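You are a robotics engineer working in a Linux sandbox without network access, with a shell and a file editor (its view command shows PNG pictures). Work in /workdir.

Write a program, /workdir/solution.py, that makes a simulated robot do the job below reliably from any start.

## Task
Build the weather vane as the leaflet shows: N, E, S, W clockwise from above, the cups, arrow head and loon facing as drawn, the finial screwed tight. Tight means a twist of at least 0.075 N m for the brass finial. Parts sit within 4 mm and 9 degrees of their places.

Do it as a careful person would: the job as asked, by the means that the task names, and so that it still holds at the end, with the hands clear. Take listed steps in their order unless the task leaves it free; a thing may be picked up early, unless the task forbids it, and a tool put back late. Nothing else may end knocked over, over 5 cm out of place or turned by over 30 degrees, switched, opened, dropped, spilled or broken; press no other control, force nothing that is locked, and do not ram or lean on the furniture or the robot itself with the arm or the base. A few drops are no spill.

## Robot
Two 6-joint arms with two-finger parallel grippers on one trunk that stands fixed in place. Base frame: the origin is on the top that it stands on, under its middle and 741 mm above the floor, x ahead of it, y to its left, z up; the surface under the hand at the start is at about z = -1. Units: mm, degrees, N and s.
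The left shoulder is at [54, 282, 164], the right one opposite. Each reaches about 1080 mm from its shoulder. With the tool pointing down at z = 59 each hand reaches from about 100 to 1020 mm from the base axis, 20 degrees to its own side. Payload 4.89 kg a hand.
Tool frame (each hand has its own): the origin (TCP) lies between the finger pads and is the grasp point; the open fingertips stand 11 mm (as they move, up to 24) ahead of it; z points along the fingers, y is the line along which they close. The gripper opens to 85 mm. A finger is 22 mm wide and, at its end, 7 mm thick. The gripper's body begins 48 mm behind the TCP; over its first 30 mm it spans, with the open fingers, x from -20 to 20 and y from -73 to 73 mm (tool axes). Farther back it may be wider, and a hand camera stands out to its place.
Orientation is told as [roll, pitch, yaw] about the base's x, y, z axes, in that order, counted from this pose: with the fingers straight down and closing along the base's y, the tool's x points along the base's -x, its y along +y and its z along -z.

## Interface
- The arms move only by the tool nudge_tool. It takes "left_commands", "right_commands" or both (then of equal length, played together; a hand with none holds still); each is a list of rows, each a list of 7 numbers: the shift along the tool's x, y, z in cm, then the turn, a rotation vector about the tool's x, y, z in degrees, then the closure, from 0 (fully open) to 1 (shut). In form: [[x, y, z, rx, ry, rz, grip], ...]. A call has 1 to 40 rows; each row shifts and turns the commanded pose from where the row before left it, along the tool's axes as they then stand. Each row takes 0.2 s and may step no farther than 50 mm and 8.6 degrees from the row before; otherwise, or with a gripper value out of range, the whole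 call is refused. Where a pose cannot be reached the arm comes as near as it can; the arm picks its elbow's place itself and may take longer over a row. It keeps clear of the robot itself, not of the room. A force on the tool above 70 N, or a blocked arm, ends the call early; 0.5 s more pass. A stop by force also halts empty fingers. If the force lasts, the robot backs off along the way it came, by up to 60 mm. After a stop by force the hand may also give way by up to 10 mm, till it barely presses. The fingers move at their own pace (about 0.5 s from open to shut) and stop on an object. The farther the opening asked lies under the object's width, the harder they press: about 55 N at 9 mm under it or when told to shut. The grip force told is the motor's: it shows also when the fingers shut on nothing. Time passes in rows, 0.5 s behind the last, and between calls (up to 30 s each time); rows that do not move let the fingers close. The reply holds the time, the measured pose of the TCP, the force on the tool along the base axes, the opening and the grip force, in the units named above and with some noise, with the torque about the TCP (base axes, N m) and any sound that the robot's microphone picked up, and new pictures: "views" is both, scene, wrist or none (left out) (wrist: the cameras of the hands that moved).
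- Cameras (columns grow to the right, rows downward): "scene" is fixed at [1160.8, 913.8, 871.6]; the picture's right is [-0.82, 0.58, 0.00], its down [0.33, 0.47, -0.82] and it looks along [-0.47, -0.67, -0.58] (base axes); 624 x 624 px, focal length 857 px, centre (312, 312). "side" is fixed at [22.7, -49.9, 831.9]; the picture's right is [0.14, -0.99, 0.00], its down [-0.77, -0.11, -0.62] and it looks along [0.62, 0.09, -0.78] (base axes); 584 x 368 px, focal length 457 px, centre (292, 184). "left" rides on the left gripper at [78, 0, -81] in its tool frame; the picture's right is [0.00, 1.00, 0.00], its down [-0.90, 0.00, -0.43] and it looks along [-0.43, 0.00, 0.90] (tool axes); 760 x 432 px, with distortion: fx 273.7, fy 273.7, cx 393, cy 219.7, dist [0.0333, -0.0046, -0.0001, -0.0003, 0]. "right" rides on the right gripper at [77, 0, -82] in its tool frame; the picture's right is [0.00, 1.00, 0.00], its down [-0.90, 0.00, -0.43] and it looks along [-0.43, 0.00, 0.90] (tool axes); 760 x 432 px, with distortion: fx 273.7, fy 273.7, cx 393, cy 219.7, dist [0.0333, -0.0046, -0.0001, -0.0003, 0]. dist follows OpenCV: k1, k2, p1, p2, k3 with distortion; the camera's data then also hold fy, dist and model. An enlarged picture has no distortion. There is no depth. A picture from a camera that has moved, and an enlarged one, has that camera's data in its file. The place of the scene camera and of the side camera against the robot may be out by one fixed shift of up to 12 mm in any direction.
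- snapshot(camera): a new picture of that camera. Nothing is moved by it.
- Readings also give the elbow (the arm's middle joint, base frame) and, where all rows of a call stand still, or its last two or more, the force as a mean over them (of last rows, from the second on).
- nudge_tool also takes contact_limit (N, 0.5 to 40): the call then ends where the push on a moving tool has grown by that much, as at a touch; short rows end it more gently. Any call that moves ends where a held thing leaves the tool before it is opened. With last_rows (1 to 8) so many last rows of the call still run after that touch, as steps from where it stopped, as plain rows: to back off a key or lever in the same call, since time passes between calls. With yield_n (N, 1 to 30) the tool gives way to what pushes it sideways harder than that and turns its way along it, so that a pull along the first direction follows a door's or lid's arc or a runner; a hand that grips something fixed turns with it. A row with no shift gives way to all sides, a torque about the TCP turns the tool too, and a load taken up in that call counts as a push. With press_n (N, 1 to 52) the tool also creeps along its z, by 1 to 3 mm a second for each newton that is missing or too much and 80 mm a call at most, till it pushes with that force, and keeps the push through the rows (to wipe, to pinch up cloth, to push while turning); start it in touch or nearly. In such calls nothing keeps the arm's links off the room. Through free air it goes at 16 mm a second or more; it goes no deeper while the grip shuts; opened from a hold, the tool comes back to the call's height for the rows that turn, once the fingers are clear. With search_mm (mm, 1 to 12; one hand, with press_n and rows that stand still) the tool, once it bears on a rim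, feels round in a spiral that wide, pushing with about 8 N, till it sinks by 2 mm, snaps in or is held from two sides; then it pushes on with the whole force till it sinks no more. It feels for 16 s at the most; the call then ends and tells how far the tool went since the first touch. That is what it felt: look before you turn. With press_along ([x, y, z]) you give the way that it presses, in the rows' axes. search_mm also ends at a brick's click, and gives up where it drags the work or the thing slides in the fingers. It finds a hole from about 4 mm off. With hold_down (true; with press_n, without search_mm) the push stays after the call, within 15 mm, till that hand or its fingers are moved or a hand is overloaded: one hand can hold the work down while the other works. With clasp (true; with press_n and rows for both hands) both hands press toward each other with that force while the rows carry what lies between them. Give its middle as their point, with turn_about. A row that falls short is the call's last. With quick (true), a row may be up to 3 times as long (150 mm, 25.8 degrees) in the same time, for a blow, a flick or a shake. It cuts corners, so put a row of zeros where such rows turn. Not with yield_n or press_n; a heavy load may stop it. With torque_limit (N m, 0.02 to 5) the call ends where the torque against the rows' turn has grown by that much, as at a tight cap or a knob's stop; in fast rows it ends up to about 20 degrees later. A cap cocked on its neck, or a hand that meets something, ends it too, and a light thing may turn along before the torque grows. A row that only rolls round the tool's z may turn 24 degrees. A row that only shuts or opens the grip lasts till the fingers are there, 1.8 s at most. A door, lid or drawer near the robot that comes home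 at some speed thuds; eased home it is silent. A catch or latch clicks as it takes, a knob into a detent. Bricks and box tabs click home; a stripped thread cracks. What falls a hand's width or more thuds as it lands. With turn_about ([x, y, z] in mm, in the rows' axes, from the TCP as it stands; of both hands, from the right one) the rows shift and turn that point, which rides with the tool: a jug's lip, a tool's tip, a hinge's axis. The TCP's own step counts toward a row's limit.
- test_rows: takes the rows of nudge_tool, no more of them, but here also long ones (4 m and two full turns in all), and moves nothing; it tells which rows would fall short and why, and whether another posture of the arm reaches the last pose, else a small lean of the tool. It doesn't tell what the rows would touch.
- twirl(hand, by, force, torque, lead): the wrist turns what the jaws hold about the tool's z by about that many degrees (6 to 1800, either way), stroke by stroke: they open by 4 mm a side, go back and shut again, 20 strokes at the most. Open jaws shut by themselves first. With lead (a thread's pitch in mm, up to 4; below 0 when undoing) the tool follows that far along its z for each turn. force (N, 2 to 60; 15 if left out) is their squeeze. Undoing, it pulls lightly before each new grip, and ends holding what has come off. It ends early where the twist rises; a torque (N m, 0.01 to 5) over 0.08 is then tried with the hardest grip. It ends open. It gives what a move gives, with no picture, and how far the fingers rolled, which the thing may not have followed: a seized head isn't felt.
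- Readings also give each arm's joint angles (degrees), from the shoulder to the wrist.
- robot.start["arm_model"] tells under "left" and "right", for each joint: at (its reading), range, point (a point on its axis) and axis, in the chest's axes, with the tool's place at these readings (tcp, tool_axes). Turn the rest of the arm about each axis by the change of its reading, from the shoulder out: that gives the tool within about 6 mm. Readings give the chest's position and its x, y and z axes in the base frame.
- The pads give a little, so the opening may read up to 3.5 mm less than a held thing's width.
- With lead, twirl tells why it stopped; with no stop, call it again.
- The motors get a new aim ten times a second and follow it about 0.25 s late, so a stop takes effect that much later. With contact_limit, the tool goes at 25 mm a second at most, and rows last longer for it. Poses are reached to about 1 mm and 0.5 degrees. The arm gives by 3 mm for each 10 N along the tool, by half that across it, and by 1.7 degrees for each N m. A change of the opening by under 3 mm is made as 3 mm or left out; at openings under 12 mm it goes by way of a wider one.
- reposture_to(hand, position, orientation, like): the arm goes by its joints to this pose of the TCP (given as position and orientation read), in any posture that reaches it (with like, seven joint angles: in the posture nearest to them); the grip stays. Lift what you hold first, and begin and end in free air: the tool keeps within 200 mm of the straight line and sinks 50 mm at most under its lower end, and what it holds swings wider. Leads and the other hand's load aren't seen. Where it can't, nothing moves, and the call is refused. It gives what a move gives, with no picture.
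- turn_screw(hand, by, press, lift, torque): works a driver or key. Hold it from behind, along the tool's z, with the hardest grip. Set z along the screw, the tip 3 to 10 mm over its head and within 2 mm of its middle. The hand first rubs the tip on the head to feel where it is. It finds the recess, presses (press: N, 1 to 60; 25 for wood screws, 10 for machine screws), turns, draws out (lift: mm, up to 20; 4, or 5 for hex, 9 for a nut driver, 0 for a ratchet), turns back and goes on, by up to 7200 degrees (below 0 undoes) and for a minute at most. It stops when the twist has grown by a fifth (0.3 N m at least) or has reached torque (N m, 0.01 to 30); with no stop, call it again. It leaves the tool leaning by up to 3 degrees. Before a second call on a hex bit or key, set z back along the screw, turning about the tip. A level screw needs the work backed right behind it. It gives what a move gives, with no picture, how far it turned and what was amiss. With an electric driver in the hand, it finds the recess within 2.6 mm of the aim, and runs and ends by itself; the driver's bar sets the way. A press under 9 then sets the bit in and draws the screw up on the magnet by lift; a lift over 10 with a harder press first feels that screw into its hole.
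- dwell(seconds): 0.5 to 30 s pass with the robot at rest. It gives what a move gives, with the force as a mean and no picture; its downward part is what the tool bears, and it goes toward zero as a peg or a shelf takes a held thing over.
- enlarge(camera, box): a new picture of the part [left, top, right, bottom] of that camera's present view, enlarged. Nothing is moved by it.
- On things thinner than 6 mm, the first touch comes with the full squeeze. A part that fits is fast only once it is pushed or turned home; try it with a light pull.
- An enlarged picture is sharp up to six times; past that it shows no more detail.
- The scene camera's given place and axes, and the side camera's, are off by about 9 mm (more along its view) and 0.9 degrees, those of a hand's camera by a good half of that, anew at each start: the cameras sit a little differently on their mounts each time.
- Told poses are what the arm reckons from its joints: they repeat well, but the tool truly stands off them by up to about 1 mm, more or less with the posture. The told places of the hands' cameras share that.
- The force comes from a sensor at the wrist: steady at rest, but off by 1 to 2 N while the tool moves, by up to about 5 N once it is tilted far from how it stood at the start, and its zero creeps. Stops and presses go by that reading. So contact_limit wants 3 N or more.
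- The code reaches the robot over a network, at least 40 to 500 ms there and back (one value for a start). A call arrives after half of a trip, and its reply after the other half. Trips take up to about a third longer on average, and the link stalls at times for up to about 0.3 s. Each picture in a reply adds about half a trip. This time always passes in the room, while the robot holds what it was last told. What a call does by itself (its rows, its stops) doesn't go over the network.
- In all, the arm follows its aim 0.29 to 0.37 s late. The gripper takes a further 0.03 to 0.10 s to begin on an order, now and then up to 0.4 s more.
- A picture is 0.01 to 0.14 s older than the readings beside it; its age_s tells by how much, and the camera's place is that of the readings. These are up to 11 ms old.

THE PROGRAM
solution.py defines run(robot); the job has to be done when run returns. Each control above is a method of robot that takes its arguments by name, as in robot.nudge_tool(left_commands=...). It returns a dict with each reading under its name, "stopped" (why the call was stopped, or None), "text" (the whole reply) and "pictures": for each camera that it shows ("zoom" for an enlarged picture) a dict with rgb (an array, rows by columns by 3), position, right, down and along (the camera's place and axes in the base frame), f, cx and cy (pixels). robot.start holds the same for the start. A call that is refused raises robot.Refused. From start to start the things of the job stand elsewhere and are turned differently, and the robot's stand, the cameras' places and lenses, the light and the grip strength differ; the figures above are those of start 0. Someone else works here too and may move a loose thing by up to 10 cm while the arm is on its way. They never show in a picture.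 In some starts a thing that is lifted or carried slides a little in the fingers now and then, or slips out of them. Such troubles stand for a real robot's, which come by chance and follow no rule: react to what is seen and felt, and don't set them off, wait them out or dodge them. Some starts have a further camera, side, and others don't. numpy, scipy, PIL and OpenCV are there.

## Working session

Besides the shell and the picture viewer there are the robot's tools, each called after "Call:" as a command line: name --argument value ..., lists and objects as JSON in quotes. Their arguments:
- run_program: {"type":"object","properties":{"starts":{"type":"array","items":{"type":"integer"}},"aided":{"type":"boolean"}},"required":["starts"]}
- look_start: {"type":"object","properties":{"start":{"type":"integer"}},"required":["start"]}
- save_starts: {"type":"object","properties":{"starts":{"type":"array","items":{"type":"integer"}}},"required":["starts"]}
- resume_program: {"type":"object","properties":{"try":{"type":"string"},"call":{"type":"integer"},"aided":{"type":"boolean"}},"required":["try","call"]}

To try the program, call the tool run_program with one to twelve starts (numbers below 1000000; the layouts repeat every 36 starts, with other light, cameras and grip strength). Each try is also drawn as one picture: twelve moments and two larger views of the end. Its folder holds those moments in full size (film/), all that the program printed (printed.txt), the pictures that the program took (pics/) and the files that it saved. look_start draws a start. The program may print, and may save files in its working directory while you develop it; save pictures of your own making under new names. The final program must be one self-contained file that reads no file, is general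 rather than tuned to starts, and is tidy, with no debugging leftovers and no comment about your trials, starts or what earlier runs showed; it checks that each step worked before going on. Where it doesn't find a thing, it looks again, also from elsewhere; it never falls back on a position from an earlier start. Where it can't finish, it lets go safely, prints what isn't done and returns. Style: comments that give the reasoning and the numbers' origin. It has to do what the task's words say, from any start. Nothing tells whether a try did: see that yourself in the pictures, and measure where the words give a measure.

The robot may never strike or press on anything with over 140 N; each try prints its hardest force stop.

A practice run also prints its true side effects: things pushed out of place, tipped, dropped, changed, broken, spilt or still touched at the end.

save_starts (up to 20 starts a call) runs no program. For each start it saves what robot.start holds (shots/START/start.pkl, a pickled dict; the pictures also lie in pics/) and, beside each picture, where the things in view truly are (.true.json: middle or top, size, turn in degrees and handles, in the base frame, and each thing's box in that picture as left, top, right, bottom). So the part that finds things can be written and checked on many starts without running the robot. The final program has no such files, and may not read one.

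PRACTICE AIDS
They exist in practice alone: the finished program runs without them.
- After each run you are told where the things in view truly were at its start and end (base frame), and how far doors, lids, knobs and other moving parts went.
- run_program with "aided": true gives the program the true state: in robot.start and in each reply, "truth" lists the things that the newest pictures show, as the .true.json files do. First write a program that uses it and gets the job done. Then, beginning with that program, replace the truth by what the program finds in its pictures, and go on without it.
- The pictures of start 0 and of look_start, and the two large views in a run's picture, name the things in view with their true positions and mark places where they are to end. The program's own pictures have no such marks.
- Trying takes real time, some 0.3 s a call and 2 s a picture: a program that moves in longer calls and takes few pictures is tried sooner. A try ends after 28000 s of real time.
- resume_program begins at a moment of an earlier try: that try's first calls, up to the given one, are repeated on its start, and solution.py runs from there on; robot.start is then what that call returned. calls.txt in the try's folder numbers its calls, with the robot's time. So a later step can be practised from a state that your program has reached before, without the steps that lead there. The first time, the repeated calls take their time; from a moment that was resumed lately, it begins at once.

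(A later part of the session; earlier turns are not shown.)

View /workdir/w/o.png

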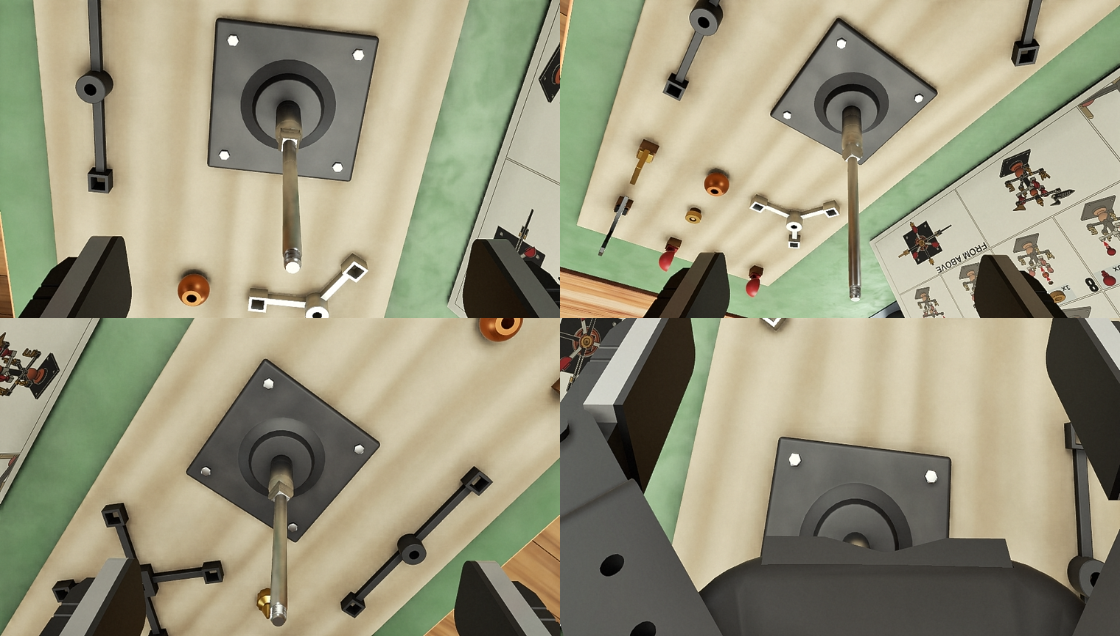

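```bash
cd /workdir && wc -l src/*.py && cat src/f_job.py
```

```text
   186 src/a_geometry.py
   241 src/b_parts.py
   284 src/c_vision.py
   242 src/d_arm.py
   198 src/e_world.py
   516 src/f_job.py
   518 src/g_build.py
    76 src/z_dev.py
  2261 total


# ------------------------------------------------------------------------------------------------
# Finding things
# ------------------------------------------------------------------------------------------------

SURE = 0.65  # a right pose has three quarters of its edges or more in the picture, a wrong one about half
CLEAR = 0.78  # where many poses are tried, the best of the wrong ones come to 0.7
# How far a pose may be off, as three shifts (mm) and three turns (degrees)
ON_LEVEL = (3, 3, 0.1, 0.02, 0.02, 6)
ANY_WAY = (3, 3, 3, 6, 6, 6)
ON_MAST = (0.7, 0.7, 0.7, 3, 3, 6)  # arms have play: they turn, and tip towards their heavier side
IN_SEAT = (2, 2, 0.3, 2, 2, 5)
ALL_ROUND = (0, 40, -40, 80, -80, 120, -120, 160, -160)


def grid(frame, x, y, step):
    """Points in a frame's level plane; x and y are (from, to)."""
    return carry(frame, [(a, b, 0) for a in np.arange(*x, step) for b in np.arange(*y, step)])


def round_about(point, reach, step):
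    return grid(pose(point), (-reach, reach + 1), (-reach, reach + 1), step)


def placed(things):
    return [(thing.shape, thing.place) for thing in things]


class Bench:
    """The two arms, and what they know of the table."""

    def __init__(self, robot):
        self.robot = robot
        self.arms = self.right, self.left = Arm(robot, "right"), Arm(robot, "left")
        self.scene = Camera(robot, "scene", slack=1.2)  # it sees where a tool truly is: up to 1 mm off the told place
        self.worker = self.right  # the arm that the leaflet has made room for
        # Till the foot is measured: a middling size of the kit, and a board ahead on the robot's level.
        self.scale, self.board = 0.96, pose((500, 0, BOARD)) @ spin(90)
        self.foot = Thing("foot", Shape(foot_solids(), scale=self.scale, step=2), fold=4)
        self.leaflet = Thing("leaflet", Shape(leaflet_solids(), step=6))
        self.leaflet_home = None
        self.parts = []

    def things(self, without=()):
        stands = [part.stand for part in self.parts if part.stand]
        return [thing for thing in (self.foot, self.leaflet, *self.parts, *stands)
                if thing.place is not None and thing not in without]

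    @cached_property
    def mast(self):
        return Shape(self.foot.shape.solids[1:])

    def known(self):
        """All that a lost part can't be, as (shape, pose) pairs. It may well lie on the foot's plate."""
        return [(self.mast, self.foot.place), *placed(self.things([self.foot]))]

    def other(self, arm):
        return self.left if arm is self.right else self.right

    @cached_property
    def rim(self):
        return Thing("rim", Shape(rim_solids(), scale=self.scale, step=4), self.board)

    def is_off_board(self, point):
        local, corners = carry(inverse(self.board), point), self.rim.shape.corners
        return ((local < corners.min(0)) | (local > corners.max(0)))[:2].any()

    def room(self, arm, without=(), at=None):
        """At a point beside the board the hand may go lower. A part that wasn't made out may still be on the vane."""
        is_low = at is not None and self.is_off_board(at)
        unseen = [Thing(part.name, part.shape, part.target) for part in self.missing()
                  if part.was_on_vane() and not (arm.load and arm.load.part is part)]
        return Room(arm, self.other(arm), self.things(without) + unseen + ([self.rim] if is_low else []),
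                    self.board[2, 3] - BOARD * is_low)

    # Moving about. One arm works at a time, while the other is parked.

    def parking(self, arm):
        """High up and drawn in, with the shoulder swung back from the leaflet."""
        return shifted(tool_axes(0), (140, 235 if arm is self.left else -235, 700))

    def park(self, arm):
        if distance(arm.tool, self.parking(arm))[0] > 10:
            self.drive(arm, self.room(arm).route(self.parking(arm)))

    def drive(self, arm, path):
        if path is None:
            raise Mishap(f"the {arm.name} arm has no clear way")
        arm.go(*path, speed=150 if arm.load else 240)

    def travel(self, arm, goal):
        self.park(self.other(arm))
        path = self.room(arm).route(goal)
        if path is None:
            self.park(arm)
            path = self.room(arm).route(goal)
        self.drive(arm, path)

    def travel_to_any(self, arms, goals):
        """Bring the first arm that can to the first of its goals(arm) with room. Tells which, or None."""
        for arm in arms:
            self.park(self.other(arm))
            room = self.room(arm)
            for goal in goals(arm):
                path = room.clearance(goal) >= 12 and room.route(goal)
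                if path:
                    self.drive(arm, path)
                    return arm
        return None

    def nearest_first(self, point):
        """Each arm has its half of the board; the middle goes to the one that is at work."""
        if self.worker.load:
            return [self.worker]
        border = 100 if self.worker is self.right else -100
        return self.arms if carry(inverse(self.board), point)[0] < border else self.arms[::-1]

    def face(self, point, radius, aways, leans, yaws=ALL_ROUND, suits=lambda arm, tool: True):
        """Point a hand's camera at what lies within the radius round a point. Tells which arm's, or None."""
        def goals(arm):
            for away, lean, yaw in product(aways, leans, yaws):
                # The camera leans by 25 degrees towards the fingers, which begin 5 degrees further on.
                tool = arm.viewpoint(point, yaw, lean, away, np.clip(30 - np.degrees(radius / away), 15, 25) - lean)
                if suits(arm, tool):
                    yield tool

        return self.travel_to_any(self.nearest_first(point), goals)

    # Looking at a thing whose place is roughly known

    def screens(self, arm, thing, tool=None):
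        """What may hide a thing from this arm's camera: the fingers, their load, the things near the ray."""
        tool = arm.tool if tool is None else tool
        ray = np.linspace((tool @ arm.mount)[:3, 3], thing.middle, 30)
        near = [other for other in self.things([thing, *thing.members])
                if cdist(ray, [other.middle]).min() < other.shape.radius + thing.shape.radius]
        load = [(arm.load.part.shape, tool @ arm.load.held)] if arm.load else []
        return [(fingers_shape(round(arm.gap)), tool), *load, *placed(near)]

    def shown(self, arm, thing, tool):
        """The share of a thing's outline that the camera would see with the tool at this pose."""
        return Outline(View(arm.lens), thing.shape, thing.place, self.screens(arm, thing, tool),
                       tool @ arm.mount, most=150).shown

    def sight(self, arm, thing, margin=8):
        return arm.look(thing.corners, margin), self.screens(arm, thing)

    def sights(self, thing, margin=8):
        """Go round a thing, and give a sight of it from each side from which enough of it shows.

        The sides are 40 degrees apart; where the arms have no room for that, 20 will do.
        """
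        def suits(arm, tool):
            ray = (tool @ arm.mount)[:3, 3] - thing.middle
            return (all(angle_between(ray, other) > apart for other in rays)
                    and self.shown(arm, thing, tool) > (0.3 if thing is self.foot else 0.6))

        away, rays = 170 + 1.5 * thing.shape.radius, []
        for apart in (40, 20):
            while arm := self.face(thing.middle, thing.shape.radius + margin, (away, away + 90), (35, 50, 20, 60),
                                   suits=suits):
                rays.append((arm.tool @ arm.mount)[:3, 3] - thing.middle)
                yield self.sight(arm, thing, margin)

    def glances(self, arm, thing, margin):
        """Up to four sights, the first from where the arm is."""
        here = [self.sight(arm, thing)] if self.shown(arm, thing, arm.tool) > 0.25 else []
        return islice(chain(here, self.sights(thing, margin)), 4)

    def track(self, arm, thing, spread, reach, leeway=None, guesses=()):
        """See where a piece of the vane is now, with all that it carries. Tells whether it was seen.

        It is sought near its last place and near the guesses; with a leeway (mm), also that far
        away and turned any way.
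        """
        for view, screens in self.glances(arm, thing, 8 + (leeway or 0)):
            place, score = confirm((view, screens), thing.shape, [thing.place, *guesses], spread, narrowing(reach))
            if score < SURE and leeway is not None:
                turns = [spin(yaw_of(thing.place) + yaw / thing.fold) for yaw in range(-180, 180, 3 * thing.fold)]
                found = candidates(view, thing.shape, turns, round_about(thing.place[:3, 3], leeway, 4), tolerance=4)
                place, score = best_fit([(view, screens)], thing.shape, [place for _, place in found], spread,
                                        narrowing(reach))
            log("  track", thing.name, score, *(() if place is None else (inverse(thing.place) @ place, view, thing.shape, place)))  # dev
            if score >= SURE:
                self.relocate(thing, place)
                return True
        return False

    def relocate(self, thing, place):
        for part in self.parts:
            if part.seated and thing in (part.carrier, part.carrier.carrier):
                part.place = place @ inverse(thing.place) @ part.place
        thing.place = place

    def see_cross(self, arm, cross):
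        """A letter on one side may tip it about the ball's rim, till it jams on the mast at some 15 degrees.

        One view tells little of the tilt of so flat a thing, so its letters are fitted along with it.
        """
        letters = [part for part in self.parts if part.seated and part.carrier is cross]
        solids = [carry(part.seat, solid) for part in letters for solid in part.shape.solids]
        shape, centre = Shape(cross.shape.solids + solids, cross.shape.rims), cross.target[:3, 3]
        # Each tilt goes with the point that it tips about: the ball's flat top has a radius of 14.5 mm.
        tilts = [(tilt, 14.5 * self.scale * unit(tilt + 1e-9)) for tilt in round_about((0, 0, 0), 15, 2.5)]
        tipped = [shifted(cross.target, -centre) @ pose(rim, np.cross(UP, tilt)) @ pose(-rim)
                  for tilt, rim in tilts if np.linalg.norm(tilt) < 18]
        for view, screens in self.glances(arm, Thing("cross", shape, cross.place, members=[cross, *letters]), 15):
            found = [place for _, place in candidates(view, shape, tipped, centre[None], screens[:1], 2, 4, 4)]
            same, new = (best_fit([(view, screens)], shape, places, ON_MAST, narrowing(3))
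                         for places in ([cross.place], found))
            place, score = new if new[1] > same[1] + 0.04 else same
            log("  track", "cross", score, inverse(cross.target) @ place, "same", same[1], "new", new[1], inverse(cross.target) @ new[0], view, shape, place)  # dev
            if max(score, agreement(view, cross.shape, place, screens)) >= SURE:  # a letter may have fallen off
                self.relocate(cross, place)
                return True
        return False

    def see_arms(self, arm, carrier):
        if carrier.name == "cross":
            return self.see_cross(arm, carrier)
        return carrier is self.foot or self.track(arm, carrier, ON_MAST, 8, 0)

    def see_vane(self, arm, carrier):
        """The foot is loose, and the arms turn and tip on the mast."""
        if not self.track(arm, self.foot, ON_LEVEL, 4, 120):
            raise Mishap("the foot is not to be seen")
        if not self.see_arms(arm, carrier):
            raise Mishap(f"the {carrier.name} is not to be seen")

    # The leaflet, the foot and the cameras

    def find_leaflet(self):
        """Look back at it from high up. It stands close before the shoulders, so it is sought first."""
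        shape, table = self.leaflet.shape, pose((0, 0, self.board[2, 3] - BOARD))
        for (y, yaw), (arm, side) in product(((100, 0), (-20, -15), (180, 15)), zip(self.arms, (-1, 1))):
            if not self.travel_to_any([arm], lambda _: [shifted(tool_axes(side * yaw, 38), (380, side * y, 480))]):
                continue
            view = arm.look(box((90, 380), (-420, 420), (0, 200)))
            turns = [spin(yaw) for yaw in range(60, 121, 2)]
            found = candidates(view, shape, turns, grid(table, (170, 420), (-300, 320), 6), tolerance=8, most=6)
            spread = (15, 15, 0.2, 0.1, 0.1, 3) if self.foot.place is not None else (15, 15, 5, 1, 0.7, 3)
            place, score = best_fit([(view, [arm.fingers])], shape,
                                    [place for _, place in found], spread, (15, 10, 6, 4, 2))
            log("leaflet", score, place, view, shape)  # dev
            if score > SURE:
                self.leaflet.place = place
                return
        raise Mishap("the leaflet is not to be seen")

    def find_foot(self):
        """Look over the table from high up, where nothing on it can be in the way."""
        arm, shape = self.right, self.foot.shape
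        for x, y in ((0, 0), (-200, 0), (0, -130), (200, 0)):
            area = self.board @ pose((x, y, 0))
            if not self.travel_to_any([arm], lambda _: [arm.viewpoint(area[:3, 3], yaw, 15, 500) for yaw in ALL_ROUND]):
                continue
            view = arm.look(carry(area, box(520, 340, 0)))
            spots = grid(area, (-220, 220), (-130, 130), 4)
            for _, place in candidates(view, shape, turns_of(shape, np.eye(4), 4, 4), spots, tolerance=4):
                place, _ = refine([(view, ())], shape, place, (8, 8, 8, 0.5, 0.5, 6), narrowing(6, 2))
                close = arm.look(carry(place, shape.corners))
                # The camera isn't calibrated yet, so this fit is left free to tilt and rise.
                if refine([(close, ())], shape, place, (9, 9, 25, 1.5, 1.5, 3), narrowing(6, 0.5))[1] > SURE:
                    # Of the plate's four sides, the one towards the robot and the leaflet is north.
                    self.foot.place = pose(place[:3, 3]) @ spin(90 + wrap(yaw_of(place) - 90, 90))
                    return
        raise Mishap("the foot is not to be seen")

    def calibrate(self, arm):
        """See the bare foot from five sides: only the camera's true mounting fits all the views.

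        The first arm to do so also measures the foot's place and the kit's size.
        """
        first = arm is self.right
        middle = carry(self.foot.place, (0, 0, 100))
        shape, sights = Shape(foot_solids(), step=2), []
        for yaw, lean, tilt in ((0, 10, 0), (90, 25, 0), (120, 45, -25), (-60, 25, 0), (-90, 8, 50)):
            if not self.travel_to_any([arm], lambda _: [
                    arm.viewpoint(middle, (yaw + turn) * (1 if first else -1), lean, away, tilt)
                    for away in (330, 400) for turn in (0, 25, -25, 50, -50, 75, -75, 100, -100)]):
                continue
            view = arm.look(self.foot.corners, margin=12)

            def poses(numbers, view=view):
                place = pose(numbers[:3]) @ spin(numbers[3]) @ np.diag([*[numbers[4]] * 3, 1])
                return place, view.told @ pose(numbers[5:8], numbers[8:])

            sights.append((view, shape, [arm.fingers], poses))
        start = [*self.foot.place[:3, 3], yaw_of(self.foot.place), self.scale, *[0] * 6]
        spread = [*((10, 10, 10, 2, 0.04) if first else (0.3, 0.3, 0.3, 0.2, 0.001)), 6, 6, 9, 0.6, 0.6, 0.6]
        numbers = adjust(sights, start, spread, (12, 10, 8, 6, 4, 3, 2, 1.5, 1, 0.7, 0.5))
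        scores, strengths = [], []
        for view, _, screens, poses in sights:
            place, view.camera = poses(numbers)
            scores.append(agreement(view, shape, place, screens))
            strengths.extend(edges_along(view, shape, place, screens)[1])
        log("cal", np.round(scores, 2), numbers.round(3).tolist())  # dev
        if len(scores) < 4 or min(scores) < SURE - 0.1:
            raise Mishap(f"the {arm.name} camera's views of the foot don't agree")
        arm.mounting_error = pose(numbers[5:8], numbers[8:])
        # Dim light or a soft lens weakens all edges. In a good picture, three quarters of the foot's are over 16.
        arm.gain = float(np.clip(arm.gain * 16 / max(np.percentile(strengths, 25), 1), 1, 2.2))
        log("gain", arm.gain)  # dev
        if first:
            self.scale = numbers[4]
            self.board = self.foot.place = pose(numbers[:3]) @ spin(numbers[3])
            self.foot.shape = Shape(foot_solids(), scale=self.scale, step=2)

    def calibrate_scene(self):
        """The foot, now that its place is known, tells how the room's camera really stands."""
        for arm in self.arms:
            self.park(arm)
        view, foot = self.scene.look(self.foot.corners, margin=50), self.foot
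        across = shifted(view.camera, (foot.place - view.camera)[:3, 3])
        found = candidates(view, foot.shape, [spin(yaw_of(foot.place))], grid(across, (-60, 61), (-60, 61), 2))
        frame = shifted(view.camera, foot.middle - view.camera[:3, 3])
        seen, score = best_fit([(view, ())], foot.shape, [place for _, place in found], (5, 5, 15, 1, 1, 1),
                               narrowing(4), frame)
        log("scene", score, inverse(foot.place) @ seen, view, foot.shape, seen)  # dev
        if score > SURE:
            self.scene.mounting_error = inverse(view.told) @ foot.place @ inverse(seen) @ view.told
        else:
            self.scene = None

    def move_leaflet(self, goal):
        """Carry it by its top edge, just off the table: dragged, it would dig its corner in."""
        arm, leaflet = self.right, self.leaflet
        grasp = LEAN @ pose((0, 1, CARD - 4)) @ STRAIGHT_DOWN
        back, lift = pose((0, 0, -48)), pose((0, 0, 12))
        for _ in range(4):
            if distance(leaflet.place, goal)[0] < 12:
                return
            self.travel(arm, leaflet.place @ grasp @ back)
            arm.open_to(40)
            if not arm.follow([leaflet.place @ grasp], contact_limit=5):
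                arm.open_to(0)
                level = arm.tool[2, 3]
                if not arm.follow([lift @ arm.tool], speed=40):
                    arm.follow([lift @ goal @ grasp], contact_limit=8)
                log("card", arm.gap, arm.force)  # dev
                arm.follow([shifted(arm.tool, (0, 0, level - arm.tool[2, 3]))], speed=10, contact_limit=5)
                arm.open_to(40)
                leaflet.place = arm.tool @ inverse(grasp)
            arm.go(arm.tool @ back)
            arm.open_to(FULL_GAP)
            self.find_leaflet()
        if distance(leaflet.place, goal)[0] > 30:
            raise Mishap("the leaflet can't be moved")

    def behind_board(self, place):
        """A place for the leaflet, set back where its lower edge would come within 8 mm of the board."""
        gap = carry(inverse(self.board) @ place, self.leaflet.shape.corners).min(0) - self.rim.shape.corners.max(0)
        return shifted(place, max(8 - gap[1], 0) * self.board[:3, 1])

    def make_room(self, arm):
        """Move the leaflet sideways if this arm's shoulder would brush it over its half of the board."""
        side, other = (1 if arm is self.left else -1), self.other(arm)
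        spots = [(390, 110, 20), (390, -170, 20), (150, 110, 0), (0, -170, 20), (-90, -90, 100), (-90, 90, 100)]
        postures = [(arm, shifted(tool_axes(0), carry(self.board, (side * x, y, z)))) for x, y, z in spots]
        solved = [(a, a.chain.solve(tool)) for a, tool in postures + [(other, self.parking(other))]]
        limbs = np.vstack([a.chain.limbs(angles) for a, angles in solved if angles is not None])
        skin = cKDTree(self.leaflet.shape.skin)
        places = [self.leaflet.place] + [self.behind_board(self.leaflet_home @ pose((x, 0, 0)))
                                         for x in sorted(range(-250, 251, 10), key=abs)]
        gaps = np.array([(skin.query(carry(inverse(place), limbs[:, :3]))[0] - limbs[:, 3]).min()
                         for place in places])
        if gaps[0] < min(25, gaps.max() - 10):
            log("room", arm.name, gaps[0], gaps.max())  # dev
            self.move_leaflet(places[np.argmax(gaps > min(45, gaps.max() - 3))])
        self.park(other)
        self.worker = arm

    # The parts as they are laid out

    def survey(self):
        """Look over the board in six pictures, each for 300 x 200 mm."""
        tiles, fits, known = [], [], placed(self.things())
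        for x, y in product((300, 0, -300), (-120, 80)):
            area = self.board @ pose((x, y, 0))
            arm = self.face(area[:3, 3], 130, [480], (25, 35, 45))
            if arm:
                tiles.append((arm.look(carry(area, box(400, 260, (0, 50)))), area, arm.fingers))
        dump("survey", [tile[:2] for tile in tiles], self.board, self.scale)  # dev
        # From this high the small brass parts look alike; they are left to the close views below.
        kinds = {part.name: part for part in self.missing() if part.name not in (*"NESW", "ring", "finial")}
        for part in kinds.values():
            turns = turns_of(part.shape, part.laid_out, part.fold)
            found = [(score, view, place) for view, area, _ in tiles for score, place in
                     candidates(view, part.shape, turns, grid(area, (-150, 150), (-100, 100), 3), known, most=4)]
            for _, view, place in sorted(found, key=lambda fit: -fit[0])[:6]:
                place, score = refine([(view, part.footing(place))], part.shape, place, ON_LEVEL, narrowing(3, 0.5))
                if score > CLEAR:
                    fits.append((score + part.shape.radius / 500, part.name, place))
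        # A part may look like a bit of a larger one, so large and clear matches are taken first.
        for score, name, place in sorted(fits, key=lambda fit: -fit[0]):
            part = next((part for part in self.missing() if part.name == name), None)
            if part and self.is_vacant(part, place):
                part.stands_at(place)
                log("found", part.name, score - part.shape.radius / 500, inverse(self.board) @ place)  # dev
        for view, area, fingers in reversed(tiles):
            for spot in strangers(view, area, (165, 115), [fingers, *self.known()]):
                if self.missing():
                    self.identify(spot)

    def missing(self):
        return [part for part in self.parts if part.place is None]

    def from_above(self, without):
        """The other things' points as seen from above, for asking what is nearest."""
        return cKDTree(np.vstack([carry(other.place, other.shape.skin)[:, :2]
                                  for other in (self.rim, *self.things([without]))]))

    def is_vacant(self, part, place):
        return np.mean(self.from_above(part).query(carry(place, part.shape.skin)[:, :2])[0] < 2) < 0.1

    # Parts that have fallen, or been moved

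    def find(self, part):
        """Look for it ever farther from where it was last seen, then once more from the other side."""
        near = (self.board if part.last_seen is None else part.last_seen)[:3, 3] * (1, 1, 0) + UP * self.board[2, 3]

        def by_distance(points):
            return sorted(points, key=lambda point: np.linalg.norm(point - near))

        def spots():
            if part.was_on_vane():
                yield (part.target @ inverse(part.laid_out))[:3, 3]
            for turn in (0, 130):
                yield from by_distance(self.look_round(near, turn))
            if part.stand and part.stand.place is not None:
                yield part.stand.place[:3, 3]
            for turn, point in product((0, 130), by_distance(grid(self.board, (-360, 361), (-90, 151), 240))):
                yield from by_distance(self.look_round(point, turn))
            yield from by_distance(carry(self.foot.place, square(80, 0)))  # black parts don't stand out on the plate

        tried = []
        for spot in spots():
            if all(np.linalg.norm(spot - other) > 20 for other in tried):
                tried.append(spot)
                self.identify(spot)
                if part.place is not None:
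                    return
        part.was_sought = True

    def look_round(self, point, turn):
        """The spots within 160 mm of a point where something unknown lies."""
        area = shifted(self.board, point - self.board[:3, 3])
        arm = self.face(point, 160, (400, 480), (20, 35), [yaw + turn for yaw in ALL_ROUND])
        if not arm:
            return []
        view, fingers, doubtful = arm.look(carry(area, box(320, 320, (0, 40)))), arm.fingers, []
        # What falls may knock other things away. Those that this view leaves in doubt are seen from close by.
        for thing in self.things([self.leaflet, *(part for part in self.parts if part.seated)]):
            if np.linalg.norm((thing.middle - point)[:2]) < 160 and self.shown(arm, thing, arm.tool) > 0.6:
                if refine([(view, self.screens(arm, thing))], thing.shape, thing.place, ON_LEVEL)[1] < SURE:
                    doubtful.append(thing)
        for thing in doubtful:
            if thing is self.foot:
                self.see_vane(arm, thing)
            elif not self.track(arm, thing, ON_LEVEL, 3):
                log("!! gone", thing.name)  # dev
                thing.place = None
        spots = strangers(view, area, (160, 160), [fingers, *self.known()])
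        log("  seek", [carry(inverse(self.board), s)[:2].round() for s in spots], view)  # dev
        return spots

    def identify(self, spot):
        """Two close views tell whether one of the missing parts is at this spot, and just how it lies."""
        missing = {part.name: part for part in reversed(self.missing())}.values()
        something = Thing("something", Shape([box(30, 30, (8, 30))]), pose(spot))
        sights = list(islice(self.sights(something, margin=15 + max(part.shape.radius for part in missing)), 2))
        if len(sights) < 2:
            return
        # First as it is laid out; then as it rests on the level; then any way up, as it may lean on something.
        all_sides, fits = np.vstack([circle(np.cos(a), np.sin(a), 18) for a in np.radians(range(-90, 91, 20))]), []
        for rests in (lambda part: [part.laid_out], lambda part: part.rests, lambda part: part.lying(all_sides)):
            fits += [(*self.lie_of(part, rests(part), spot, sights), part) for part in missing]
            place, score, part = max(fits, key=lambda fit: evidence(sights, fit[2].shape, *fit[:2]))
            for view, _ in sights * bool(score): log("  identify", part.name, [fit[1] for fit in fits], inverse(self.board) @ place, view, part.shape, place)  # dev
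            if score > (0.9 if "ball" in part.name else CLEAR):  # a ball's outline fits whichever way up it is
                break
        if score > SURE + 0.06:
            part.stands_at(place)

    def lie_of(self, part, rests, spot, sights):
        """The part's best pose near a spot, and its agreement: one view gives a guess, the other its height."""
        others = placed(thing for thing in self.parts if thing.place is not None)
        spots, fits = round_about(spot, 15 + 0.8 * part.shape.radius, 2.5), [(None, 0.0)]
        turns = [turn for rest in rests for turn in turns_of(part.shape, rest, part.fold)]
        for (view, screens), (second, _) in (sights, sights[::-1]):
            for _, guess in candidates(view, part.shape, turns, spots, screens[:1] + others, 2, 8, 25):
                guess, _ = refine([(view, screens)], part.shape, guess, (3, 3, 0.1, 8, 8, 8), narrowing(3, 1))
                ray = view.camera[:3, 3] - guess[:3, 3]
                heights = guess[:3, 3] + np.outer(np.arange(-8, 110, 1.5), ray / ray[2])
                for _, place in candidates(second, part.shape, [shifted(guess, -guess[:3, 3])], heights, most=1):
                    both = [(view, screens + part.footing(place)) for view, screens in sights]
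                    place, score = refine(both, part.shape, place, ANY_WAY, narrowing(3))
                    # Where the fit is very good, the part may rather have pushed its neighbour aside.
                    if score > SURE - 0.1 and self.is_plausible(part, place, sights, 2 if score < 0.85 else 6):
                        fits.append((place, score))
        return max(fits, key=lambda fit: evidence(sights, part.shape, *fit))

    def is_plausible(self, part, place, sights, overlap):
        """A part rests on something, is no deeper (mm) inside anything, and shows more than other things' edges."""
        if part.carrier.place is not None and part.is_over_target(place):
            return True
        skin = carry(place, part.shape.skin)
        depths = {thing: thing.shape.depth(carry(inverse(thing.place), skin)).max() for thing in self.things()}
        masks = [(view.covered([(part.shape, place)]), view.covered(self.known())) for view, _ in sights]
        lowest = skin[skin[:, 2].argmin()]
        height = lowest[2] - self.board[2, 3] + BOARD * self.is_off_board(lowest)
        on_stand = any(abs(stand[2, 3] - self.board[2, 3]) < 2 for _, stand in part.footing(place))
        return (height > -2.5 and (height < 3 or on_stand or max(depths.values()) > -3)
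                and all(depth < overlap or thing.name == "stand" for thing, depth in depths.items())
                and any((own > known).sum() > 0.35 * own.sum() for own, known in masks))
```

```bash
cd /workdir && cut -c1-220 runs/037_start278/log.txt | head -150
```

```text
leaflet 0.96 (323.5 16.8 6.7 |0.1 0.1 80.4) #1
cal [0.94, 0.93, 0.93, 0.92, 0.89] [508.82 -2.89 8.33 82.48 0.99 -1.82 -5.43 5.18 -0.01 -0.03 0.24]
gain 1.00
leaflet 0.96 (317.6 14.2 3.3 |0.0 0.0 80.1) #2
cal [0.95, 0.91, 0.88, 0.93, 0.93] [510.36 -5.95 8.25 82.77 0.99 -2.50 -0.11 -6.21 -0.62 0.27 0.24]
gain 1.03
scene 0.91 (8.4 16.5 2.9 |0.2 -0.6 -0.1) #3
found bar 0.95 (0.4 -158.5 -0.0 |-0.0 -0.0 -0.1)
found cross 0.93 (-199.4 38.0 -0.0 |0.0 -0.0 -45.1)
found rotor 0.89 (207.0 54.2 0.0 |0.0 0.0 30.4)
found sleeve 0.99 (-268.4 -77.8 -0.0 |0.0 -0.0 -81.5)
found loon 0.91 (328.0 -160.3 14.1 |-0.0 0.0 0.4)
found skirt 0.97 (-288.4 -152.1 -0.0 |0.0 0.0 -82.7)
found small ball 0.98 (197.5 -71.7 -0.0 |-0.0 -0.0 -89.5)
found large ball 0.97 (-199.0 -152.5 -0.0 |-0.0 -0.0 -82.0)
found cup 0.91 (386.3 5.4 14.1 |-0.0 -0.0 -1.8)
found cup 0.91 (385.8 80.1 14.1 |-0.0 -0.0 -1.5)
found cup 0.90 (386.8 -70.0 14.1 |-0.0 -0.0 -1.3)
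found arrow 0.88 (198.2 -161.0 14.1 |-0.0 -0.0 0.1)
  identify N [0.00 0.00 0.58 0.70 0.57 0.82] (-383.5 -3.7 13.6 |-0.2 -0.3 -0.2) #4
  identify N [0.00 0.00 0.58 0.70 0.57 0.82] (-383.5 -3.7 13.6 |-0.2 -0.3 -0.2) #5
  identify W [0.00 0.00 0.81 0.67 0.62] (-383.9 76.0 13.9 |0.1 -0.3 -0.2) #6
  identify W [0.00 0.00 0.81 0.67 0.62] (-383.9 76.0 13.9 |0.1 -0.3 -0.2) #7
  identify E [0.00 0.00 0.82 0.69] (-382.7 -162.8 14.3 |-0.1 -1.0 1.6) #8
  identify E [0.00 0.00 0.82 0.69] (-382.7 -162.8 14.3 |-0.1 -1.0 1.6) #9
  identify S [0.00 0.00 0.83] (-383.2 -83.3 13.9 |-0.1 -0.5 0.1) #10
  identify S [0.00 0.00 0.83] (-383.2 -83.3 13.9 |-0.1 -0.5 0.1) #11
  identify finial [0.88 0.72] (-139.2 -86.4 -1.4 |0.0 0.5 -77.8) #12
  identify finial [0.88 0.72] (-139.2 -86.4 -1.4 |0.0 0.5 -77.8) #13
  identify ring [0.96] (287.3 -70.6 7.3 |-0.1 -0.7 -77.3) #14
  identify ring [0.96] (287.3 -70.6 7.3 |-0.1 -0.7 -77.3) #15
== call 105 t 201.20 cpu 74.61 wall 207.11
plan skirt right tilts 50.00 50.00 cam 0.77 width 29.77 pinch [-4.0, 0.0, 19.02]
  close 0.98 (-0.5 -1.3 0.1 |0.0 0.0 0.0) #16
  shut 28.10 29.77 (0.3 0.1 -0.5 |0.2 0.2 -0.1) [0.1, 0.8, 0.0]
  track foot 0.82 (-0.8 -0.5 0.0 |0.0 0.0 0.6) #17
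  held 0.93 (-1.4 1.1 -0.6 |0.0 -0.3 -0.0) 27.70 #18
  side 0.47 0.67 #19
  free 0.80 0.92 (-3.2 1.1 1.2 |0.4 -0.3 1.3) !! slid #20
  free 0.92 0.93 (-3.0 1.1 0.8 |0.4 1.0 0.9)
  down 203.35 (0.3 -0.2 203.8 |-0.2 0.2 0.2) [0.7, 0.6, 0.1] 27.70
  down 5 (0.9 -0.4 8.2 |-0.1 0.2 0.3) [2.9, 1.2, 7.8] 27.70
   stop: touch
  down -1.50 (0.9 -0.4 8.1 |-0.3 0.2 0.2) [3.8, 1.0, 1.0] 27.70
   stop: touch
  down -1.50 (0.9 -0.4 8.0 |-0.3 0.3 0.2) [2.4, -1.1, 1.1] 27.70
!! the skirt caught 8 mm over its place
== call 130 t 253.40 cpu 83.95 wall 277.45
  track foot 0.85 (-0.1 0.6 0.0 |0.0 0.0 0.1) #21
  held 0.54 (-0.3 -0.4 -0.3 |0.0 0.1 0.4) 27.70 #22
  side 0.53 0.33 #23
  free 0.43 0.92 (-5.9 -0.1 3.8 |-0.4 0.1 0.1) !! slid #24
  free 0.92 0.93 (-6.0 -0.1 3.7 |-0.3 0.6 0.1)
  down 203.35 (0.1 -0.2 203.8 |0.1 -0.2 -0.2) [0.5, 0.4, 0.3] 27.70
  down 5 (1.0 -0.4 6.0 |-0.2 -0.3 -0.3) [3.9, 1.2, 2.0] 27.70
   stop: touch
  down -1.50 (0.7 -0.4 1.5 |-0.2 -0.2 -0.3) [3.9, 0.1, -0.9] 27.70
  track skirt 0.97 (0.2 1.0 0.5 |0.1 0.2 0.0) #25
== call 148 t 292.10 cpu 86.23 wall 343.81
plan large ball right tilts 50.00 50.00 cam 0.77 width 47.62 pinch [0.0, 0.0, 8.23]
  close 0.96 (-0.3 -1.9 0.1 |0.0 0.0 0.0) #26
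  shut 46.00 47.62 (0.1 0.1 -0.5 |0.1 -0.3 -0.2) [0.8, 0.9, 1.2]
  track foot 0.86 (1.0 1.7 0.0 |0.0 0.0 -0.5) #27
  held 0.96 (0.5 1.4 0.2 |0.0 0.1 0.2) 45.60 #28
  side 0.79 0.80 #29
  free 0.88 0.89 (0.4 1.4 0.5 |-0.1 0.1 0.2)
  free 0.88 0.89 (0.5 1.4 0.6 |-0.2 1.0 0.3)
  down 183.51 (0.6 -0.3 183.8 |-0.2 -0.0 0.1) [0.7, 1.0, 0.8] 45.60
  down 5 (0.0 -3.3 6.8 |-0.4 -0.2 0.0) [6.5, -0.3, 4.0] 45.60
   stop: touch
  down -1.50 (0.4 -2.8 1.0 |-0.1 -0.0 0.1) [2.7, -0.6, 1.5] 45.60
  track large ball 0.87 (-0.3 -1.1 0.3 |0.3 0.3 0.0) #30
== call 170 t 334.80 cpu 94.57 wall 400.00
plan cross right tilts 50.00 50.00 cam 0.77 width 44.85 pinch [-7.0, 0.0, 17.19]
  close 0.93 (-0.4 -0.0 0.0 |0.0 0.0 0.1) #31
  shut 45.20 44.85 (0.2 -0.6 0.7 |-0.2 0.0 -0.1) [0.4, 0.1, -0.7]
  track foot 0.94 (0.8 -2.3 0.0 |0.0 0.0 -0.5) #32
  held 0.90 (0.2 0.7 0.3 |-0.1 -0.1 0.3) 45.20 #33
  side 0.67 0.74 #34
  free 0.82 0.80 (0.0 -0.6 3.0 |-0.3 -0.1 -0.2)
  free 0.82 0.83 (0.5 0.3 2.4 |0.1 -1.0 -0.5)
  down 145.80 (0.2 0.8 145.8 |-0.3 -0.1 0.1) [0.6, 1.2, 0.9] 45.20
  down 5 (-0.6 -0.7 7.0 |-0.6 -0.1 0.1) [4.2, 0.5, 2.0] 45.20
   stop: touch
  down -1.50 (-0.8 -0.5 1.6 |-0.6 -0.2 -0.0) [2.8, -0.4, 1.6] 45.20
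  track cross 0.94 (-1.2 0.5 1.3 |0.3 -0.2 0.1) #35
== call 199 t 379.30 cpu 99.04 wall 456.93
plan N right tilts 0.39 0.40 cam 0.01 width 5.95 pinch [0.0, 0.0, 11.31]
  close 0.90 (-0.9 -1.9 -0.0 |0.0 -0.0 -0.0) #36
  shut 5.90 5.95 (0.0 -0.1 0.1 |-0.0 0.2 0.2) [-0.3, -0.5, 0.2]
  track foot 0.91 (-0.8 2.4 -0.0 |0.0 -0.0 0.2) #37
  track cross 0.89 (-0.2 -0.1 0.1 |-0.2 -0.0 -0.2) same 0.89 new 0.89 (-0.2 -0.3 -0.1 |-0.6 -0.1 -0.2) #38
  held 0.91 (0.1 1.1 0.3 |0.0 0.2 2.9) 5.90 #39
  side 0.35 0.78 #40
  free 0.84 0.83 (0.4 1.0 -0.0 |-0.5 0.2 3.4)
  free 0.84 0.84 (0.5 1.0 0.4 |-0.3 1.9 3.4)
  down 6.40 (-0.5 0.3 6.8 |-0.1 0.0 0.3) [-0.6, -0.4, 0.7] 5.90
  down -1.50 (-0.3 -0.3 -0.9 |-0.1 0.0 0.3) [-0.5, -0.8, 0.1] 5.90
  track cross 0.90 (-0.6 -0.7 1.8 |-9.2 2.4 -0.3) same 0.71 new 0.90 (-0.6 -0.7 1.8 |-9.2 2.4 -0.3) #41
  track N 0.91 (0.3 -0.0 0.1 |-0.0 -0.3 0.0) #42
== call 231 t 419.20 cpu 105.11 wall 513.92
plan S right tilts 24.45 15.97 cam 0.41 width 5.95 pinch [0.0, 0.0, 11.31]
  close 0.92 (-2.3 0.8 0.0 |-0.0 0.0 0.0) #43
  shut 5.90 5.95 (-0.2 0.1 0.2 |0.1 0.2 -0.1) [1.9, -1.4, -0.6]
  track foot 0.87 (0.3 -0.6 -0.0 |0.0 0.0 0.0) #44
  track cross 0.93 (-0.0 -0.7 2.5 |-8.7 2.3 -0.3) same 0.93 new 0.93 (-0.0 -0.7 2.7 |-8.7 2.3 -0.3) #45
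  held 0.76 (0.2 0.6 0.3 |0.2 -0.1 0.3) 5.90 #46
  side 0.30 0.73 #47
  free 0.75 0.75 (0.9 0.5 -0.6 |0.3 -0.1 0.3)
  free 0.75 0.77 (-0.0 0.5 1.6 |0.2 3.6 0.1)
  down 6.40 (0.1 -0.0 5.7 |-0.0 0.3 -0.3) [1.1, -0.4, 0.3] 5.90
  down -1.50 (-0.2 0.6 -1.5 |-0.0 0.4 -0.4) [0.0, -0.7, -0.1] 5.90
  track cross 0.88 (0.2 -0.3 1.6 |-1.9 -0.0 -0.0) same 0.88 new 0.89 (0.2 0.0 0.9 |0.6 -0.1 -0.0) #48
  track S 0.91 (-0.4 -0.3 0.0 |-0.3 1.3 0.0) #49
== call 262 t 460.80 cpu 110.10 wall 582.36
plan E right tilts 0.98 1.91 cam 0.02 width 5.95 pinch [0.0, 0.0, 11.31]
  close 0.85 (-0.6 -1.8 -0.0 |-0.0 0.0 0.0) #50
  shut 5.90 5.95 (-0.2 -0.5 0.2 |-0.1 0.1 0.1) [-1.7, 0.2, 0.5]
  track foot 0.87 (-0.6 -0.5 -0.0 |0.0 -0.0 0.2) #51
  track cross 0.83 (-0.1 -0.6 0.2 |0.2 -0.1 0.0) same 0.83 new 0.83 (-0.3 -0.5 -0.2 |0.3 -0.3 -0.0) #52
  held 0.68 (0.1 -0.4 0.1 |0.2 -0.0 0.4) 5.90 #53
  side 0.35 0.77 #54
  free 0.73 0.73 (1.9 -0.5 -2.2 |-0.1 -0.0 2.4)
  free 0.73 0.75 (2.0 -0.5 -1.6 |0.5 -2.7 0.3)
  free 0.73 0.75 (2.0 -0.4 -1.7 |0.5 -2.7 0.2)
  down 6.40 (0.2 -0.4 6.4 |-0.1 -0.0 0.1) [0.0, 0.3, 0.5] 5.90
  down -1.50 (0.1 0.6 -1.0 |-0.1 -0.1 0.1) [0.4, 2.2, 0.0] 5.90
  track cross 0.88 (-0.4 -0.5 2.1 |3.3 7.3 -0.1) same 0.75 new 0.88 (-0.4 -0.5 2.1 |3.3 7.3 -0.1) #55
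  track E 0.87 (0.2 -0.1 -0.0 |-0.1 0.2 -0.0) #56
== call 287 t 503.90 cpu 122.62 wall 657.56
plan W right tilts 4.74 4.02 cam -0.08 width 5.95 pinch [-0.0, 0.0, 11.31]
  close 0.91 (-0.4 -1.3 -0.0 |0.0 -0.0 0.0) #57
  shut 5.90 5.95 (0.2 -0.4 -0.3 |0.1 -0.3 0.3) [-0.1, -0.4, 0.0]
  track foot 0.95 (-0.2 0.7 -0.0 |-0.0 -0.0 -0.0) #58
  track cross 0.88 (-0.8 -0.1 1.9 |2.7 7.0 -0.3) same 0.88 new 0.88 (-0.6 0.1 1.7 |2.8 6.9 -0.3) #59
  held 0.87 (0.3 0.8 0.2 |0.1 -0.0 3.5) 5.90 #60
  side 0.36 0.65 #61
  free 0.76 0.78 (0.0 0.8 0.6 |0.1 -0.1 3.8)
  free 0.76 0.85 (-0.0 1.6 0.4 |0.6 -0.7 -0.6) !! slid #62
  down 6.40 (0.3 -0.8 6.3 |-0.0 -0.2 -0.1) [-0.3, -0.8, -0.4] 5.90
  down -1.50 (0.4 -1.1 -1.7 |-0.0 -0.1 -0.1) [0.0, -0.2, 0.0] 5.90
  track cross 0.86 (-0.5 0.2 0.2 |0.1 -0.8 -0.3) same 0.65 new 0.86 (-0.5 0.2 0.2 |0.1 -0.8 -0.3) #63
  track W 0.94 (0.6 0.3 0.1 |0.4 -0.7 0.0) #64
== call 314 t 543.50 cpu 128.59 wall 718.08
plan sleeve right tilts 35.00 35.01 cam 0.57 width 21.83 pinch [0.0, 0.0, 11.06]
  close 0.98 (-0.7 -0.2 0.1 |0.0 -0.0 -0.0) #65
  shut 20.30 21.83 (-0.3 -0.3 -0.1 |-0.2 -0.1 -0.2) [0.1, 0.4, 0.1]
  track foot 0.89 (0.6 -0.2 0.0 |0.0 0.0 -0.1) #66
  held 0.91 (-0.2 1.0 -0.3 |-0.0 0.1 -0.1) 20.30 #67
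  side 0.37 0.83 #68
```

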